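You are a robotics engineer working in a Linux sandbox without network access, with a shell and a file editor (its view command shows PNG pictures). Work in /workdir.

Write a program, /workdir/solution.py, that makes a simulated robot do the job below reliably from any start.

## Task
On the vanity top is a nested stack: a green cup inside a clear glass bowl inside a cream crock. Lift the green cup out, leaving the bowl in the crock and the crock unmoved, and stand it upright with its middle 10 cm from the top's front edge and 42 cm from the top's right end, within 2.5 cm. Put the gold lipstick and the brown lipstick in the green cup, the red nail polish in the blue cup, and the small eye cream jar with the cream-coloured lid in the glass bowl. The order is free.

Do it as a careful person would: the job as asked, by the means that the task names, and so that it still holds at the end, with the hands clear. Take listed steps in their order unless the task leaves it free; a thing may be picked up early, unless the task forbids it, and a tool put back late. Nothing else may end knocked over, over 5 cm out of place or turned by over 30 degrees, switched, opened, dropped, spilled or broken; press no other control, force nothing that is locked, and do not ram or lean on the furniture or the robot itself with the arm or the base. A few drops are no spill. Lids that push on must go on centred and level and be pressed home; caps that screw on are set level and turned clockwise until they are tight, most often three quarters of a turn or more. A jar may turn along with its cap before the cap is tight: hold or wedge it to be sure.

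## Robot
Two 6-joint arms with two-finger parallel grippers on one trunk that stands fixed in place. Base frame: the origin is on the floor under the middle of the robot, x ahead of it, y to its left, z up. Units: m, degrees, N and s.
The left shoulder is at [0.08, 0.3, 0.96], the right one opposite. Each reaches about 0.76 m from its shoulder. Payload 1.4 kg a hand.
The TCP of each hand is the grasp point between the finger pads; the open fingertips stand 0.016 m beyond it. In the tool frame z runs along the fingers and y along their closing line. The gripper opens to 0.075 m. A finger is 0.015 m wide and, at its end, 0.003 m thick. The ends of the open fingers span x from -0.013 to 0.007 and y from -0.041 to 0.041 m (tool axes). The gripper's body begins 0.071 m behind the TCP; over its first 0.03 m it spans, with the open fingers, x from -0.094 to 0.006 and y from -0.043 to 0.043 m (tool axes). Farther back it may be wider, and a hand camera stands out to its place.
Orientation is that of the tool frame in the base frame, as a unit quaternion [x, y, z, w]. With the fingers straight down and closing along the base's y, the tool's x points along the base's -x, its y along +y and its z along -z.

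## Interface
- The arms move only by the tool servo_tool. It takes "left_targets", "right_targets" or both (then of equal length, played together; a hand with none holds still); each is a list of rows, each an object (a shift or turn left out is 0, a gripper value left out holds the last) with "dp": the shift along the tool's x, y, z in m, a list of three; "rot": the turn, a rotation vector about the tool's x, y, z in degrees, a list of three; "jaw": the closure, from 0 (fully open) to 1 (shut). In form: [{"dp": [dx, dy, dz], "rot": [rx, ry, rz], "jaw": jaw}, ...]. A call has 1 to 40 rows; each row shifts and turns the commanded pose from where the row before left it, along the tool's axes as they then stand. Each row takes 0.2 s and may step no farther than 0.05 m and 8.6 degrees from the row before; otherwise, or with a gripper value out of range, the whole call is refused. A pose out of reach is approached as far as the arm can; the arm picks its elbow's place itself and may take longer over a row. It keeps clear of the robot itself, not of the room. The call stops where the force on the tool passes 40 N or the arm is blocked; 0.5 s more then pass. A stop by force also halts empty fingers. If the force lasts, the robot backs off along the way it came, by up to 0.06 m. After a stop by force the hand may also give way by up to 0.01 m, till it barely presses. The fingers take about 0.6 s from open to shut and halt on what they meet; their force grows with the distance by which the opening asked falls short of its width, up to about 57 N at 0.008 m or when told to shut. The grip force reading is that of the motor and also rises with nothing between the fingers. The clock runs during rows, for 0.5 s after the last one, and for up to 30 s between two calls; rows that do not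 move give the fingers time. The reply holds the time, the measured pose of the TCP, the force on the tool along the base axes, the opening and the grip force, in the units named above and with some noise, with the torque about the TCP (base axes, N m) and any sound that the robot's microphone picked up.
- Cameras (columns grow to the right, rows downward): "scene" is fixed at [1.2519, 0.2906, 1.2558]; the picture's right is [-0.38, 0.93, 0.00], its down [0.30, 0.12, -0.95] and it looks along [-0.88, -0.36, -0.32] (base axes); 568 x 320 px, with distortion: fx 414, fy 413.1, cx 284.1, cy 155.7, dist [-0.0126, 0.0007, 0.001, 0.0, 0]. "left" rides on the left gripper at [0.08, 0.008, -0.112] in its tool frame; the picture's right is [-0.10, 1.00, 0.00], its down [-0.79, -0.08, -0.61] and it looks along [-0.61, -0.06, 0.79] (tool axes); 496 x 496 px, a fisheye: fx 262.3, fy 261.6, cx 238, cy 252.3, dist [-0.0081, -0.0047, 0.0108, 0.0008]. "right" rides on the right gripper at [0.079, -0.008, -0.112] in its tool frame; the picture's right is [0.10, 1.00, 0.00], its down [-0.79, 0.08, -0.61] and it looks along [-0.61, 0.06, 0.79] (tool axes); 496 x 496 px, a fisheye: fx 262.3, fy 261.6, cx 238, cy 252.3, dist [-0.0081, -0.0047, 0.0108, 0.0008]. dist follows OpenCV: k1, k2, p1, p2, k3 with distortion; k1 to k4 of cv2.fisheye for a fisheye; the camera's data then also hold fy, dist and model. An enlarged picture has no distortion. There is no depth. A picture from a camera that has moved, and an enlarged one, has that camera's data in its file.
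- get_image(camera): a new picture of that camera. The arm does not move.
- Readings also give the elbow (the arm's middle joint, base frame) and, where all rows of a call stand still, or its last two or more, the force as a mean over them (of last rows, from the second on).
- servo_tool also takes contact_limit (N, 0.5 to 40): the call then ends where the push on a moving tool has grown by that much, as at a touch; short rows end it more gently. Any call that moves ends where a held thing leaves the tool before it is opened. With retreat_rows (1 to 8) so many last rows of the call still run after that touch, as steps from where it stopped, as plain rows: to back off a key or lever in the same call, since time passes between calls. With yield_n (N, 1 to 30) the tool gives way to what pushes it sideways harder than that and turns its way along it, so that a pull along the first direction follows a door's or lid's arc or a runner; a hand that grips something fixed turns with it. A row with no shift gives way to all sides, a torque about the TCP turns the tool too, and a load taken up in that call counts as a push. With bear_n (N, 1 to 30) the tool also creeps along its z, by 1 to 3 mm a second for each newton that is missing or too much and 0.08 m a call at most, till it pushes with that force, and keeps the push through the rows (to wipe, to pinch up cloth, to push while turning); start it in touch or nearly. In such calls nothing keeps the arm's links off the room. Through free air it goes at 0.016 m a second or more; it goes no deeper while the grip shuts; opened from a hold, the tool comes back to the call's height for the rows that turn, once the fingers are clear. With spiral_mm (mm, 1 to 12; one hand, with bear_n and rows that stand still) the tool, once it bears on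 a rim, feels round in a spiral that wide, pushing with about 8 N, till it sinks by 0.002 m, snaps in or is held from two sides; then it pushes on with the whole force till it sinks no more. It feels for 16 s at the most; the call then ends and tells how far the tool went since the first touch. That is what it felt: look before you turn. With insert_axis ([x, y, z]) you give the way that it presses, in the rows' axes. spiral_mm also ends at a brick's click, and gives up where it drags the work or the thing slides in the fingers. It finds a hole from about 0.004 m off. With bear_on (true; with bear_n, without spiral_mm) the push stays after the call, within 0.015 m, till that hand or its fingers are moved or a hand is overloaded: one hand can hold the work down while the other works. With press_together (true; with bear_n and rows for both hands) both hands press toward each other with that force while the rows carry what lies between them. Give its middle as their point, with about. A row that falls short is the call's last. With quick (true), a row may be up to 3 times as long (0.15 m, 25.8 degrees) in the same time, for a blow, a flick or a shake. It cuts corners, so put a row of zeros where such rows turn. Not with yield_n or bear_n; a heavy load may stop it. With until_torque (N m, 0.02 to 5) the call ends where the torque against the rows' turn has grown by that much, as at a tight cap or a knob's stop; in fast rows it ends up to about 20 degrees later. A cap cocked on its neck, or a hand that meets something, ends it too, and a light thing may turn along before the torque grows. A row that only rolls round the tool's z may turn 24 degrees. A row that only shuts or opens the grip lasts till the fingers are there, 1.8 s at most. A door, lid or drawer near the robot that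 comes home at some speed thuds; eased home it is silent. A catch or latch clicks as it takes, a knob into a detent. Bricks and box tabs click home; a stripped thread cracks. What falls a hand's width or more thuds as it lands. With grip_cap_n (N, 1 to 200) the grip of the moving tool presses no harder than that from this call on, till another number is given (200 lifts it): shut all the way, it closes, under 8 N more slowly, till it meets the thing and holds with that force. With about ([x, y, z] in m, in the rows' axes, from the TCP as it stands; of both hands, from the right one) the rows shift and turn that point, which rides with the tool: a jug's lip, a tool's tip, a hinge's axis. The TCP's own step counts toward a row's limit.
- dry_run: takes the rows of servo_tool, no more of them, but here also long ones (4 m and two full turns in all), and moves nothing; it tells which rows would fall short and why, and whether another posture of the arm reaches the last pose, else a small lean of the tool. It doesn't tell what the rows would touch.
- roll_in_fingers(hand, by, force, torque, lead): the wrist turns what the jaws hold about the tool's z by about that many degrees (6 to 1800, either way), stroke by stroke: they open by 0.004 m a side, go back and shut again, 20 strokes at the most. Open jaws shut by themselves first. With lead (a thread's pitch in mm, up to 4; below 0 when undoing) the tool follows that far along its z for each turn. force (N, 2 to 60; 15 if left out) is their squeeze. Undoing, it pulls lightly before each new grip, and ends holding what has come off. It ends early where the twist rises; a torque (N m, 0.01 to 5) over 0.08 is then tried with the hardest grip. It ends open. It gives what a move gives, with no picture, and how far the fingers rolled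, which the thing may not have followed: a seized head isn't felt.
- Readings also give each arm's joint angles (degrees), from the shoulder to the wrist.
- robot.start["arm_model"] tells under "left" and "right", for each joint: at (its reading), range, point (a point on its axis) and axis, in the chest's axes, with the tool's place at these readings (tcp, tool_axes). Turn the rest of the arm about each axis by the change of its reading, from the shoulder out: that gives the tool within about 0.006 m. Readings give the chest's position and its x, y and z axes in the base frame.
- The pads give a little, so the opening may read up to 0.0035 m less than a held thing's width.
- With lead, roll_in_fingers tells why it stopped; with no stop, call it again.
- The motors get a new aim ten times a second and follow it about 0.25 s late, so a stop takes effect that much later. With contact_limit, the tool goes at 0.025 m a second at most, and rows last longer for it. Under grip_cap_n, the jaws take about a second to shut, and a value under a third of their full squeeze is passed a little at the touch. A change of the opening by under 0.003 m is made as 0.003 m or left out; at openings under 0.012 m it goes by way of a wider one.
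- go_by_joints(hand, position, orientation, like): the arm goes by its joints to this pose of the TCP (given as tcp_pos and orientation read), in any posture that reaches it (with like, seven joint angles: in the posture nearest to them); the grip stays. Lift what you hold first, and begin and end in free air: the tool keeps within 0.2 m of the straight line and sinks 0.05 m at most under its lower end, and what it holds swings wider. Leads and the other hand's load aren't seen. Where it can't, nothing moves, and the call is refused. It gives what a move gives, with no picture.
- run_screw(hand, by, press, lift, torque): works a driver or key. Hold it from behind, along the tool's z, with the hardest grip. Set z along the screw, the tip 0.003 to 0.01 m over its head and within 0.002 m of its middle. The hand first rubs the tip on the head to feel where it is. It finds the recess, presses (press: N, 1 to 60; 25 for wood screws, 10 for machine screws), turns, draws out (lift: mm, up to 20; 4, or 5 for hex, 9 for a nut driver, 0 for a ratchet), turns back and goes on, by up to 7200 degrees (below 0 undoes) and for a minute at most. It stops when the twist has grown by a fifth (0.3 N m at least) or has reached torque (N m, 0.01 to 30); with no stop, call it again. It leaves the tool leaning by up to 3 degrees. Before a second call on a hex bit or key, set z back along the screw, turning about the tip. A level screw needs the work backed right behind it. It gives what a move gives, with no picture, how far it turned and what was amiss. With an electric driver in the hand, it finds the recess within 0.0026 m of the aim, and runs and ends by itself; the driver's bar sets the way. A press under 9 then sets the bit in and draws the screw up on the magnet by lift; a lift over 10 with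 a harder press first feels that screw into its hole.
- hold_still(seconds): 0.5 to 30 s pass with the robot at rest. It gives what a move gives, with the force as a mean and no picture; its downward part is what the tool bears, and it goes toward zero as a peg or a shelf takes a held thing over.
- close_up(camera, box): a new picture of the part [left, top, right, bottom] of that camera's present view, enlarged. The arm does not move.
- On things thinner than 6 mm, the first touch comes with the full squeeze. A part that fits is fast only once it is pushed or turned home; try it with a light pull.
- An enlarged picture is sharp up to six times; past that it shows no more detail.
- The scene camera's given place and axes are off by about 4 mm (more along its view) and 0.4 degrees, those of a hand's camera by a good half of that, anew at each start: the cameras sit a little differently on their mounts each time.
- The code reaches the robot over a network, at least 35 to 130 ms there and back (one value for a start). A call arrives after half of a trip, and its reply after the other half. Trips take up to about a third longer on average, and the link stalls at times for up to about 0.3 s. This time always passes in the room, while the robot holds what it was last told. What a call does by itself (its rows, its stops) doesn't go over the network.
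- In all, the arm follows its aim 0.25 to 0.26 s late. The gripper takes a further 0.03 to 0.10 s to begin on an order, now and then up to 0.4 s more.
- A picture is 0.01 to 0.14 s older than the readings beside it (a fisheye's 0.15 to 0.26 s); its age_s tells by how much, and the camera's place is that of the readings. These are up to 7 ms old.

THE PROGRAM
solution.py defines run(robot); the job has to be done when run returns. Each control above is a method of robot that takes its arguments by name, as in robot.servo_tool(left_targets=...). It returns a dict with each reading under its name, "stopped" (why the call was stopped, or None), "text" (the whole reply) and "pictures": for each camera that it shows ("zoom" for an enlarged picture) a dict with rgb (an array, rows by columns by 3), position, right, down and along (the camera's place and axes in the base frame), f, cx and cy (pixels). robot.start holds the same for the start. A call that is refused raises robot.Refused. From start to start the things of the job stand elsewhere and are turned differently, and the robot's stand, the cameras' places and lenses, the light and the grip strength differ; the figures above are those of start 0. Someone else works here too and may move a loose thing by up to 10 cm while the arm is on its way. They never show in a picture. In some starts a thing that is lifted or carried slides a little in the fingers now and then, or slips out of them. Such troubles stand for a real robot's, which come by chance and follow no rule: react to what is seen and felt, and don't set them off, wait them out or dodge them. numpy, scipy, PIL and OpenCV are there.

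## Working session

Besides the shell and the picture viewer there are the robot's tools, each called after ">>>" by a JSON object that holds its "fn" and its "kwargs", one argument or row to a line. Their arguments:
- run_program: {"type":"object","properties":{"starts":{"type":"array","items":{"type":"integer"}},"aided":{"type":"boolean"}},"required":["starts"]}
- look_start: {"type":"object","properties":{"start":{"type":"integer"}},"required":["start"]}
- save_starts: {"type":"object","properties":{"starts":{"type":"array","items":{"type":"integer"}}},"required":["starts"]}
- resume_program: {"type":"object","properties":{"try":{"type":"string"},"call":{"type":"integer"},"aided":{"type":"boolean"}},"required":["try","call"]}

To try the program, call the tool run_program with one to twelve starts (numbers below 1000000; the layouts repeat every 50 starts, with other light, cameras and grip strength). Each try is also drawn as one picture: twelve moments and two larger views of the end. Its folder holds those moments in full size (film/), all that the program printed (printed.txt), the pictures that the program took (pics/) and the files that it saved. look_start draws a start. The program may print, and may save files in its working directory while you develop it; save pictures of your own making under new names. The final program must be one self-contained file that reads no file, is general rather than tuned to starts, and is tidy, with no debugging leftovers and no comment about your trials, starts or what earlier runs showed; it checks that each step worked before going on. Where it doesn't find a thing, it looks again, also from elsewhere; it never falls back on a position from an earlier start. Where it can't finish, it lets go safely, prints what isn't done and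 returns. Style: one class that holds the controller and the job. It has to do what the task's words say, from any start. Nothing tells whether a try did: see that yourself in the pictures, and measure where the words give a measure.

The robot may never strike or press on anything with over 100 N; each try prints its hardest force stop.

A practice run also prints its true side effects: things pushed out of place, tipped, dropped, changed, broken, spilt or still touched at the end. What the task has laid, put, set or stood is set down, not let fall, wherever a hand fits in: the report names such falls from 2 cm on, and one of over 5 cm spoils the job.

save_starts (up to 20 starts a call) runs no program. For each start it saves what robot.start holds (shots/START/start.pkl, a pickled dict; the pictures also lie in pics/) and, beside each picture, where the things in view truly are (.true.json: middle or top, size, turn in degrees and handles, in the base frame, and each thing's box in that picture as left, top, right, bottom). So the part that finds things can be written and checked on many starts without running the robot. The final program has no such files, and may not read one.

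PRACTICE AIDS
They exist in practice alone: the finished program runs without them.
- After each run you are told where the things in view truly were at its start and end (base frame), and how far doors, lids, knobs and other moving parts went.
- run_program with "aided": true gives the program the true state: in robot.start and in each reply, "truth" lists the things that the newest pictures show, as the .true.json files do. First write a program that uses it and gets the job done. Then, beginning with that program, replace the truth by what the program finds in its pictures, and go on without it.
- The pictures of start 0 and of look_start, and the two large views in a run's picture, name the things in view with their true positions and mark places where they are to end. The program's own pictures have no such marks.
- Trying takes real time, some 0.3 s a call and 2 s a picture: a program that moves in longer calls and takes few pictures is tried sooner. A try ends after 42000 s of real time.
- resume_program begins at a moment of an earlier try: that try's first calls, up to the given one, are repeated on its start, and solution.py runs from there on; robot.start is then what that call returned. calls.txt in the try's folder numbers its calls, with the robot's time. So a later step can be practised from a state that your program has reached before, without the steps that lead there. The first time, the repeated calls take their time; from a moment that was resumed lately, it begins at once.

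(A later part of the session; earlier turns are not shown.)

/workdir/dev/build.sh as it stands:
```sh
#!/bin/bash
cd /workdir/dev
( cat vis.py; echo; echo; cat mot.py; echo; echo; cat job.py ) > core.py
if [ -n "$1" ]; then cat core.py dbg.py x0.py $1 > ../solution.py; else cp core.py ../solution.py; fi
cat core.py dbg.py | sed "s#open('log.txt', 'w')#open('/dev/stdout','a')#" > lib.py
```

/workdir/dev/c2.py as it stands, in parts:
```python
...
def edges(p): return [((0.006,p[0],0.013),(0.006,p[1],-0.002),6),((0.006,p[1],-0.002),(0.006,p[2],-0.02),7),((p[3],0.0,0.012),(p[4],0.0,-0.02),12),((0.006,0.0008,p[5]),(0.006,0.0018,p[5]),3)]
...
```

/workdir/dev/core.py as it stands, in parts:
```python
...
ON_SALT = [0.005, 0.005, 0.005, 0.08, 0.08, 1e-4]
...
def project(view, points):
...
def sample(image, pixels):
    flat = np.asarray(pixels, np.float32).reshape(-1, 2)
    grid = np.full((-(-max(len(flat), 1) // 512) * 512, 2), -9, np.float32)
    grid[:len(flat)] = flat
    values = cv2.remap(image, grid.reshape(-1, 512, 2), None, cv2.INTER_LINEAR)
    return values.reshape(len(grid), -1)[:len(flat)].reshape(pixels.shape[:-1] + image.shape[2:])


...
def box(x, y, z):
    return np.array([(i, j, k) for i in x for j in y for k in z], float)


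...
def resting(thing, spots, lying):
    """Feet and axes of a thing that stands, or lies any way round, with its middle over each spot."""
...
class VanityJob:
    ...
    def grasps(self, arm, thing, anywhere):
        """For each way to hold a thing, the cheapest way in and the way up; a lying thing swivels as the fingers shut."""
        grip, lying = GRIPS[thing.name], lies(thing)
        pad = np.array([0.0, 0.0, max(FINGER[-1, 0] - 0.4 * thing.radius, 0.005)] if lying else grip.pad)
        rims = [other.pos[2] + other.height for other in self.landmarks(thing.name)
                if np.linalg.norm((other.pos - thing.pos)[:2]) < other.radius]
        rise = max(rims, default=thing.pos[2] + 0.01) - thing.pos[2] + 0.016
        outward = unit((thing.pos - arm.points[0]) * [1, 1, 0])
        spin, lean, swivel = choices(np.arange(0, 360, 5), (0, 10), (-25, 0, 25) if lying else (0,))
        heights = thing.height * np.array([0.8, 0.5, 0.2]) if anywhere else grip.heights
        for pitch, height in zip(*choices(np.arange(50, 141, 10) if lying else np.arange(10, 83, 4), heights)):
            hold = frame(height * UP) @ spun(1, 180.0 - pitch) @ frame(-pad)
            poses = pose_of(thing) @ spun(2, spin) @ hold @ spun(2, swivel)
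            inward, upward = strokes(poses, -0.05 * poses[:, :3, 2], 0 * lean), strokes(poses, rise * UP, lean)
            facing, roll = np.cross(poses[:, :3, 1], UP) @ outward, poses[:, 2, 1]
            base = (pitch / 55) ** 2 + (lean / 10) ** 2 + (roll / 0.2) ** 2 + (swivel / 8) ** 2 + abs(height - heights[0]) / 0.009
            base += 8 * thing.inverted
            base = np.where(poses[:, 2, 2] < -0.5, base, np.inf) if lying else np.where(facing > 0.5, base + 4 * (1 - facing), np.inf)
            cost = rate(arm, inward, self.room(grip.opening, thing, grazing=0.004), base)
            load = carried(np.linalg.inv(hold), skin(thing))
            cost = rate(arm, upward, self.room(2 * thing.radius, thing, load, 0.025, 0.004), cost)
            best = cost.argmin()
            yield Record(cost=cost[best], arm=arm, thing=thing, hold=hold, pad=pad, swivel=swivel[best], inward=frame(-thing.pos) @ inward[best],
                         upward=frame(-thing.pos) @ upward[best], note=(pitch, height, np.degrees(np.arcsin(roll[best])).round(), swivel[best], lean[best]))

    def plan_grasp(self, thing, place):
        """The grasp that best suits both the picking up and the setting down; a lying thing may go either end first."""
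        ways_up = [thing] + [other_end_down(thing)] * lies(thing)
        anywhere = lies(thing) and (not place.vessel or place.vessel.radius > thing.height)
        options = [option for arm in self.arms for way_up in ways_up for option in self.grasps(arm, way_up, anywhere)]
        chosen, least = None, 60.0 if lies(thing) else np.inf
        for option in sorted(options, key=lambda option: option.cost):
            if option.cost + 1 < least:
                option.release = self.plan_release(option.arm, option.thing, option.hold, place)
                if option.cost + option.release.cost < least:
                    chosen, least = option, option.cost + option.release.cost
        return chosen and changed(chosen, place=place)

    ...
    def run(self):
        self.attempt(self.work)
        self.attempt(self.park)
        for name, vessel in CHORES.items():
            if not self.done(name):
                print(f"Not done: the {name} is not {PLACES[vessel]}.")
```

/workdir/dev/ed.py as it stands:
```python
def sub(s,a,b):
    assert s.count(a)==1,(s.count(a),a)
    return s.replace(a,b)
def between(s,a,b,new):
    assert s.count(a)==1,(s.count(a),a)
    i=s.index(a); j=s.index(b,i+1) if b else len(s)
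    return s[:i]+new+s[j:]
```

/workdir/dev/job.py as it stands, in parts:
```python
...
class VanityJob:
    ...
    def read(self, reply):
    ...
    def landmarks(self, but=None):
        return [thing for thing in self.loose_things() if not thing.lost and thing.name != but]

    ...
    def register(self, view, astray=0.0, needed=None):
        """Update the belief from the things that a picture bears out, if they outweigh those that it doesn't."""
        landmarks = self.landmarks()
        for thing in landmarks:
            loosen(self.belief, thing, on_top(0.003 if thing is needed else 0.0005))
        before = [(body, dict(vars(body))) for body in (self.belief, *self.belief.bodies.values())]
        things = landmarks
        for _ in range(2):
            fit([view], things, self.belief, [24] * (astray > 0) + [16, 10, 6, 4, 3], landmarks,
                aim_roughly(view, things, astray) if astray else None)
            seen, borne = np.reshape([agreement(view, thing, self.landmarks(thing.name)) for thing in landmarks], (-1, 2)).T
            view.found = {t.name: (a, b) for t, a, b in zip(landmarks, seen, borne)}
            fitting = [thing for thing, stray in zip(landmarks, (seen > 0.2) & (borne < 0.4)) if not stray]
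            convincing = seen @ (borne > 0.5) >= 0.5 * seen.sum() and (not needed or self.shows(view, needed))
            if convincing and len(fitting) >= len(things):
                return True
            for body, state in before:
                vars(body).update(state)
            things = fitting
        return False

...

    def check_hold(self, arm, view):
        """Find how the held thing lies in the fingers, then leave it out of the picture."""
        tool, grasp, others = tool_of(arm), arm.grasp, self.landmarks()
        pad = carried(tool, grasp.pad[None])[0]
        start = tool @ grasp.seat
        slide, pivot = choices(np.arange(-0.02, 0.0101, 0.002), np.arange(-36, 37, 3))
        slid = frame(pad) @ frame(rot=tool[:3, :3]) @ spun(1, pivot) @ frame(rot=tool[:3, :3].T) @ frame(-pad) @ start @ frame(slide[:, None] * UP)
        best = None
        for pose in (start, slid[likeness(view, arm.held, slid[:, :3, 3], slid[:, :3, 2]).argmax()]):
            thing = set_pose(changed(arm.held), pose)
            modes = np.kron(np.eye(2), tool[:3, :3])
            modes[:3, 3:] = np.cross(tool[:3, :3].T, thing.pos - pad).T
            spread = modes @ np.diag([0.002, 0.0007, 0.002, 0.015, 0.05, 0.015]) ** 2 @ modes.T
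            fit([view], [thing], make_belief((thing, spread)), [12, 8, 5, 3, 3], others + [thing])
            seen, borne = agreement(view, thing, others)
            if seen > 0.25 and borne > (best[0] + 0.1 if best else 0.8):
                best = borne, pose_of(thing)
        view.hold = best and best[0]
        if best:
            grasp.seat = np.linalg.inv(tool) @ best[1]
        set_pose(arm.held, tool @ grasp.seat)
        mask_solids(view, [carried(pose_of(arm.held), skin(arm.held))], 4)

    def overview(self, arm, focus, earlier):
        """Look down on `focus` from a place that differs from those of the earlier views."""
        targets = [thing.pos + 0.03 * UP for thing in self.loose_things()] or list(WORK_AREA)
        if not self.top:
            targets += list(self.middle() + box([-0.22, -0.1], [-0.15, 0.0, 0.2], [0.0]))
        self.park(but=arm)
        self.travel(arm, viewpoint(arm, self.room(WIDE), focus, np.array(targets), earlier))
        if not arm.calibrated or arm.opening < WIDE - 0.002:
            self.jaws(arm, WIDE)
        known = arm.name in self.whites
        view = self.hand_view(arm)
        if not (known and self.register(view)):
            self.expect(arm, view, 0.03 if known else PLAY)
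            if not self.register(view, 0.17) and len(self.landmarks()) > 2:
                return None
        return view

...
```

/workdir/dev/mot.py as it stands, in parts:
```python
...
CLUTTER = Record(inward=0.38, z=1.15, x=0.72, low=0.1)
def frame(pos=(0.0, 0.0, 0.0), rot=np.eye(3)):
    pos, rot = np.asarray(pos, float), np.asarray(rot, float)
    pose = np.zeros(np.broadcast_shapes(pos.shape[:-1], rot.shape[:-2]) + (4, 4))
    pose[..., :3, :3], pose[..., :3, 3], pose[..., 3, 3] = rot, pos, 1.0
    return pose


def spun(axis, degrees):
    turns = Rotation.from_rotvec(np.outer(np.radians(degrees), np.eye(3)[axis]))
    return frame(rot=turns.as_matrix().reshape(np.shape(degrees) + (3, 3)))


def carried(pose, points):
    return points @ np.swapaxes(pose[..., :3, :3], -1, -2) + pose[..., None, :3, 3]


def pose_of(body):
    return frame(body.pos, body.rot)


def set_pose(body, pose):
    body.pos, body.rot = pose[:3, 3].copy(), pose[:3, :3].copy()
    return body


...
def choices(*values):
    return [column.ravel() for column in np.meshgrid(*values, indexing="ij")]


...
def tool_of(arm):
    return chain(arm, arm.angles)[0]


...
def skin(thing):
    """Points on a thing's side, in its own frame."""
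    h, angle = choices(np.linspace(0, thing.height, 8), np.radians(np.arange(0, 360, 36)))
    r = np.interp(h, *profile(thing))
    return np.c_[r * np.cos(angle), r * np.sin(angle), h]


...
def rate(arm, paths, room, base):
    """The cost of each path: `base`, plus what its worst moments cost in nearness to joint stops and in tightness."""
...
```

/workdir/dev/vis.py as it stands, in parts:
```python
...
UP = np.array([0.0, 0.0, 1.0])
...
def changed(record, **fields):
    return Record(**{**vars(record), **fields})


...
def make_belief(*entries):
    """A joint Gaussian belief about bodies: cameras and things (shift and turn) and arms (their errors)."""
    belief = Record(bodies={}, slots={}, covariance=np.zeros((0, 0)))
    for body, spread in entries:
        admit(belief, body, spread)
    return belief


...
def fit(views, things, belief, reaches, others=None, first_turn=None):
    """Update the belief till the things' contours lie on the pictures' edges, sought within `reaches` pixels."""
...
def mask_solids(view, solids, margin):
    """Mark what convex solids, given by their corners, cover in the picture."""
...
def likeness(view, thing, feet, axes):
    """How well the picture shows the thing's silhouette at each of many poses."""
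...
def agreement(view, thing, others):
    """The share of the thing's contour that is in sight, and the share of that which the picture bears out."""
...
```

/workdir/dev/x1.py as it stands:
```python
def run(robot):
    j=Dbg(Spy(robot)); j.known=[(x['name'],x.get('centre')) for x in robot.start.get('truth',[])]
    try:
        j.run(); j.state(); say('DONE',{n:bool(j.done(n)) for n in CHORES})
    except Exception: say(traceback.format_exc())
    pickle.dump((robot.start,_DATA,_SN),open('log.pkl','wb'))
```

```bash
cd /workdir/dev; python - <<'E'
from ed import *
s=open('job.py').read()
s=between(s,"    def check_hold(self, arm, view):","    def overview(self",'''    def check_hold(self, arm, view):
        """Find whether the held thing has slid or swung in the fingers, then leave it out of the picture."""
        tool, grasp, others = tool_of(arm), arm.grasp, self.landmarks()
        pad = tool @ frame(grasp.pad)
        slide, pivot = choices(np.arange(-0.02, 0.0101, 0.002), np.arange(-36, 37, 3))
        slips = pad @ spun(1, pivot) @ frame(-grasp.pad) @ grasp.seat @ frame(slide[:, None] * UP)
        likeliest = slips[likeness(view, arm.held, slips[:, :3, 3], slips[:, :3, 2]).argmax()]
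        fits = []
        for pose in (tool @ grasp.seat, likeliest):
            thing = set_pose(changed(arm.held), pose)
            modes = np.kron(np.eye(2), tool[:3, :3])
            modes[:3, 3:] = np.cross(tool[:3, :3].T, thing.pos - pad[:3, 3]).T
            spread = modes @ np.diag([0.002, 0.0007, 0.002, 0.015, 0.05, 0.015]) ** 2 @ modes.T
            fit([view], [thing], make_belief((thing, spread)), [12, 8, 5, 3, 3], others + [thing])
            seen, borne = agreement(view, thing, others)
            fits.append(Record(pose=pose_of(thing), borne=borne * (seen > 0.25), amount=seen * borne))
        best, slipped = fits
        if slipped.borne > max(best.borne + 0.1, 0.85) and slipped.amount > best.amount:
            best = slipped
        view.hold = best.borne  #dbg
        if best.borne > 0.8:
            grasp.seat = np.linalg.inv(tool) @ best.pose
        set_pose(arm.held, tool @ grasp.seat)
        mask_solids(view, [carried(pose_of(arm.held), skin(arm.held))], 4)

''')
s=sub(s,"            view.found = {t.name: (a, b) for t, a, b in zip(landmarks, seen, borne)}\n","            view.found = {t.name: (a, b) for t, a, b in zip(landmarks, seen, borne)}  #dbg\n")
open('job.py','w').write(s)
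E
awk 'length>120 {print FILENAME":"FNR": "$0}' vis.py mot.py job.py
```

```text
vis.py:12: FINGER = np.array([(-0.06, -0.075, 0.024), (-0.02, -0.0316, 0.0103), (-0.004, -0.0206, 0.0056), (0.0152, -0.0074, 0.0028)])
vis.py:103:         camera = Record(name="camera", pos=np.array(picture["position"], float), rot=Rotation.from_matrix(axes).as_matrix())
vis.py:369:                 blocks.append((jacobian, edges.where, edges.strength, share, 0.0005 * np.linalg.norm(edges.gradient, axis=1)))
vis.py:379:             weighted = jacobian.T * (share * votes / (votes + 0.25) / np.maximum(width / 2, np.hypot(0.7, roughness)) ** 2)
vis.py:535:     return Record(feet=np.repeat(feet, len(axes), axis=0), axes=np.tile(axes, (len(feet), 1)), spread=ON_SALT, free=False)
vis.py:557:             shown = sum(sample(cv2.dilate(view.paint[part.paint], np.ones((5, 5))), project(view, middles)) for view in views)
mot.py:235:     angles = middle + np.radians([30, 45, 55, 80, 45, 108]) * np.random.default_rng(len(earlier)).uniform(-1, 1, (30000, 6))
mot.py:240:     shown = sample(cv2.erode(arm.lens_view.clear, np.ones((31, 31)), borderValue=0), project(arm.lens_view, local)) * (local[..., 2] > 0)
job.py:16: PLACES = {None: "at its place", "blue cup": "in the blue cup", "green cup": "in the green cup", "crock": "in the glass bowl"}
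job.py:139:         things = [thing for thing in self.things.values() if not without or without.name not in (thing.name, thing.within)]
job.py:240:             seen, borne = np.reshape([agreement(view, thing, self.landmarks(thing.name)) for thing in landmarks], (-1, 2)).T
job.py:275:                 thing.lost = rival.score > max(borne + 0.05, 0.7) and np.linalg.norm(rival.thing.pos - thing.pos) > 0.015
job.py:341:             spots = carried(pose_of(self.top), box(np.arange(0.02, CLUTTER.inward, 0.004), np.arange(0.02, 0.62, 0.004), [0.0]))
job.py:366:         """Seek a thing in its vessel, else standing on the top, else lying there or, the green cup, back in the bowl."""
job.py:483:             inside = [other for other in self.things.values() if other.within == vessel.name and other.name != thing.name]
job.py:497:         return Record(cost=cost[best], path=frame(-spot) @ paths[best], foot=resting[best, :3, 3] - spot, touches=drop[best] < 0, note=(swing[best], tilt[best], lean[best], drop[best], k[best]))
job.py:500:         """For each way to hold a thing, the cheapest way in and the way up; a lying thing swivels as the fingers shut."""
job.py:514:             base = (pitch / 55) ** 2 + (lean / 10) ** 2 + (roll / 0.2) ** 2 + (swivel / 8) ** 2 + abs(height - heights[0]) / 0.009
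job.py:516:             base = np.where(poses[:, 2, 2] < -0.5, base, np.inf) if lying else np.where(facing > 0.5, base + 4 * (1 - facing), np.inf)
job.py:521:             yield Record(cost=cost[best], arm=arm, thing=thing, hold=hold, pad=pad, swivel=swivel[best], inward=frame(-thing.pos) @ inward[best],
job.py:522:                          upward=frame(-thing.pos) @ upward[best], note=(pitch, height, np.degrees(np.arcsin(roll[best])).round(), swivel[best], lean[best]))
job.py:538:         """The plan to carry a thing to its place; failing that, to set aside what hinders the green cup, or the thing."""
job.py:669:         """Carry out a plan for a thing; put it back if it hangs by its end, and aside if setting it down keeps failing."""
```

```bash
cd /workdir/dev; python - <<'E'
from ed import *
s=open('vis.py').read()
s='''"""Clear up the vanity top: unstack the green cup and put the cosmetics into their vessels.

Things are solids of revolution whose outlines are fitted to the edges in the pictures. One joint Gaussian belief holds
their poses, the cameras' poses and the errors of the arms, so that each picture also corrects the arm that took it.
Grasps and releases are planned against that map, and each step is checked by eye and by the fingers' opening.
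"""
'''+s
s=sub(s,"(-0.004, -0.0206, 0.0056), (0.0152","(-0.004, -0.0206, 0.0056),\n                   (0.0152")
s=sub(s,'''        camera = Record(name="camera", pos=np.array(picture["position"], float), rot=Rotation.from_matrix(axes).as_matrix())
''','''        camera = Record(name="camera", pos=np.array(picture["position"], float),
                        rot=Rotation.from_matrix(axes).as_matrix())
''')
s=sub(s,'''                blocks.append((jacobian, edges.where, edges.strength, share, 0.0005 * np.linalg.norm(edges.gradient, axis=1)))
''','''                roughness = 0.0005 * np.linalg.norm(edges.gradient, axis=1)
                blocks.append((jacobian, edges.where, edges.strength, share, roughness))
''')
s=sub(s,'''            weighted = jacobian.T * (share * votes / (votes + 0.25) / np.maximum(width / 2, np.hypot(0.7, roughness)) ** 2)
''','''            deviation = np.maximum(width / 2, np.hypot(0.7, roughness))
            weighted = jacobian.T * (share * votes / (votes + 0.25) / deviation ** 2)
''')
s=sub(s,'''    return Record(feet=np.repeat(feet, len(axes), axis=0), axes=np.tile(axes, (len(feet), 1)), spread=ON_SALT, free=False)
''','''    return Record(feet=np.repeat(feet, len(axes), axis=0), axes=np.tile(axes, (len(feet), 1)),
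                  spread=ON_SALT, free=False)
''')
s=sub(s,'''            shown = sum(sample(cv2.dilate(view.paint[part.paint], np.ones((5, 5))), project(view, middles)) for view in views)
''','''            shown = sum(sample(cv2.dilate(view.paint[part.paint], np.ones((5, 5))), project(view, middles))
                        for view in views)
''')
open('vis.py','w').write(s)
s=open('mot.py').read()
s=sub(s,'''    angles = middle + np.radians([30, 45, 55, 80, 45, 108]) * np.random.default_rng(len(earlier)).uniform(-1, 1, (30000, 6))
''','''    draws = np.random.default_rng(len(earlier)).uniform(-1, 1, (30000, 6))
    angles = middle + np.radians([30, 45, 55, 80, 45, 108]) * draws
''')
s=sub(s,'''    shown = sample(cv2.erode(arm.lens_view.clear, np.ones((31, 31)), borderValue=0), project(arm.lens_view, local)) * (local[..., 2] > 0)
''','''    clear = cv2.erode(arm.lens_view.clear, np.ones((31, 31)), borderValue=0)
    shown = sample(clear, project(arm.lens_view, local)) * (local[..., 2] > 0)
''')
open('mot.py','w').write(s)
s=open('job.py').read()
s=sub(s,'''"green cup": "in the green cup", "crock"''','''"green cup": "in the green cup",\n          "crock"''')
s=sub(s,'''        things = [thing for thing in self.things.values() if not without or without.name not in (thing.name, thing.within)]
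''','''        things = [thing for thing in self.things.values()
                  if not without or without.name not in (thing.name, thing.within)]
''')
s=sub(s,'''            seen, borne = np.reshape([agreement(view, thing, self.landmarks(thing.name)) for thing in landmarks], (-1, 2)).T
''','''            shares = [agreement(view, thing, self.landmarks(thing.name)) for thing in landmarks]
            seen, borne = np.reshape(shares, (-1, 2)).T
''')
s=sub(s,'''                thing.lost = rival.score > max(borne + 0.05, 0.7) and np.linalg.norm(rival.thing.pos - thing.pos) > 0.015
''','''                if rival.score > max(borne + 0.05, 0.7):
                    thing.lost = np.linalg.norm(rival.thing.pos - thing.pos) > 0.015
''')
s=sub(s,'''            spots = carried(pose_of(self.top), box(np.arange(0.02, CLUTTER.inward, 0.004), np.arange(0.02, 0.62, 0.004), [0.0]))
''','''            offsets = box(np.arange(0.02, CLUTTER.inward, 0.004), np.arange(0.02, 0.62, 0.004), [0.0])
            spots = carried(pose_of(self.top), offsets)
''')
s=sub(s,'''"""Seek a thing in its vessel, else standing on the top, else lying there or, the green cup, back in the bowl."""''','''"""Seek a thing in its vessel, else standing or lying on the top; seek the green cup in the bowl as well."""''')
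s=sub(s,'''            inside = [other for other in self.things.values() if other.within == vessel.name and other.name != thing.name]
''','''            inside = [other for other in self.things.values()
                      if other.within == vessel.name and other.name != thing.name]
''')
s=sub(s,'''foot=resting[best, :3, 3] - spot, touches=drop[best] < 0, note=(swing[best], tilt[best], lean[best], drop[best], k[best]))''','''foot=resting[best, :3, 3] - spot,
                      note=(swing[best], tilt[best], lean[best], drop[best], k[best]),  #dbg
                      touches=drop[best] < 0)''')
s=sub(s,'''"""For each way to hold a thing, the cheapest way in and the way up; a lying thing swivels as the fingers shut."""''','''"""For each way to hold a thing, the cheapest way in and up; a lying thing swivels as the fingers shut."""''')
s=between(s,"            base = (pitch / 55) ** 2","            cost = rate(arm, inward",'''            base = (pitch / 55) ** 2 + (lean / 10) ** 2 + (roll / 0.2) ** 2 + (swivel / 8) ** 2
            base += abs(height - heights[0]) / 0.009 + 8 * thing.inverted
            if lying:
                base = np.where(poses[:, 2, 2] < -0.5, base, np.inf)
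            else:
                base = np.where(facing > 0.5, base + 4 * (1 - facing), np.inf)
''')
s=between(s,"            yield Record(cost=cost[best], arm=arm","    def plan_grasp",'''            yield Record(cost=cost[best], arm=arm, thing=thing, hold=hold, pad=pad, swivel=swivel[best],
                         note=(pitch, height, np.degrees(np.arcsin(roll[best])).round(), swivel[best], lean[best]),  #dbg
                         inward=frame(-thing.pos) @ inward[best], upward=frame(-thing.pos) @ upward[best])

''')
s=sub(s,'''"""The plan to carry a thing to its place; failing that, to set aside what hinders the green cup, or the thing."""''','''"""A plan to carry a thing to its place; failing that, to set aside what hinders it, or the thing itself."""''')
s=sub(s,'''"""Carry out a plan for a thing; put it back if it hangs by its end, and aside if setting it down keeps failing."""''','''"""Carry a thing as planned; put it back if it hangs by its end, and aside if its place keeps failing."""''')
open('job.py','w').write(s)
E
cat > final.sh <<'E'
#!/bin/bash
cd /workdir/dev; ./build.sh x1.py
( grep -v '#dbg$' core.py; printf '\n\ndef run(robot):\n    VanityJob(robot).run()\n' ) > ../solution.py
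cp ../solution.py final.py
E
chmod +x final.sh; ./final.sh; awk 'length>120 {print FILENAME":"FNR": "$0}' final.py; wc final.py
python - <<'E'
import ast,re,collections
src=open('/workdir/dev/final.py').read(); T=ast.parse(src)
names=collections.Counter(re.findall(r'\w+',src))
for n in ast.walk(T):
    if isinstance(n,ast.FunctionDef):
        if names[n.name]<2: print('unused def',n.name)
        st={x.id for x in ast.walk(n) if isinstance(x,ast.Name) and isinstance(x.ctx,ast.Store)}|{a.arg for a in n.args.args}
        ld={x.id for x in ast.walk(n) if isinstance(x,ast.Name) and isinstance(x.ctx,ast.Load)}
        if st-ld-{'_','self'}: print(n.name,st-ld-{'_','self'})
for n in T.body:
    if isinstance(n,ast.Assign):
        for t in n.targets:
            if names[t.id]<2: print('unused',t.id)
attrs={x.attr for x in ast.walk(T) if isinstance(x,ast.Attribute) and isinstance(x.ctx,ast.Load)}
for n in ast.walk(T):
    if isinstance(n,ast.Call) and getattr(n.func,'id','') in('Record','changed'):
        for k in n.keywords:
            if k.arg and k.arg not in attrs: print('field',k.arg)
    if isinstance(n,ast.Attribute) and isinstance(n.ctx,ast.Store) and n.attr not in attrs: print('attr',n.attr)
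E
```

```text
 1589  9766 82692 final.py
trace_fingers {'others', 'view'}
unused def __init__
```

```bash
cd /workdir/dev; ./build.sh x1.py; grep -c "class Dbg" ../solution.py
```

```text
1
```

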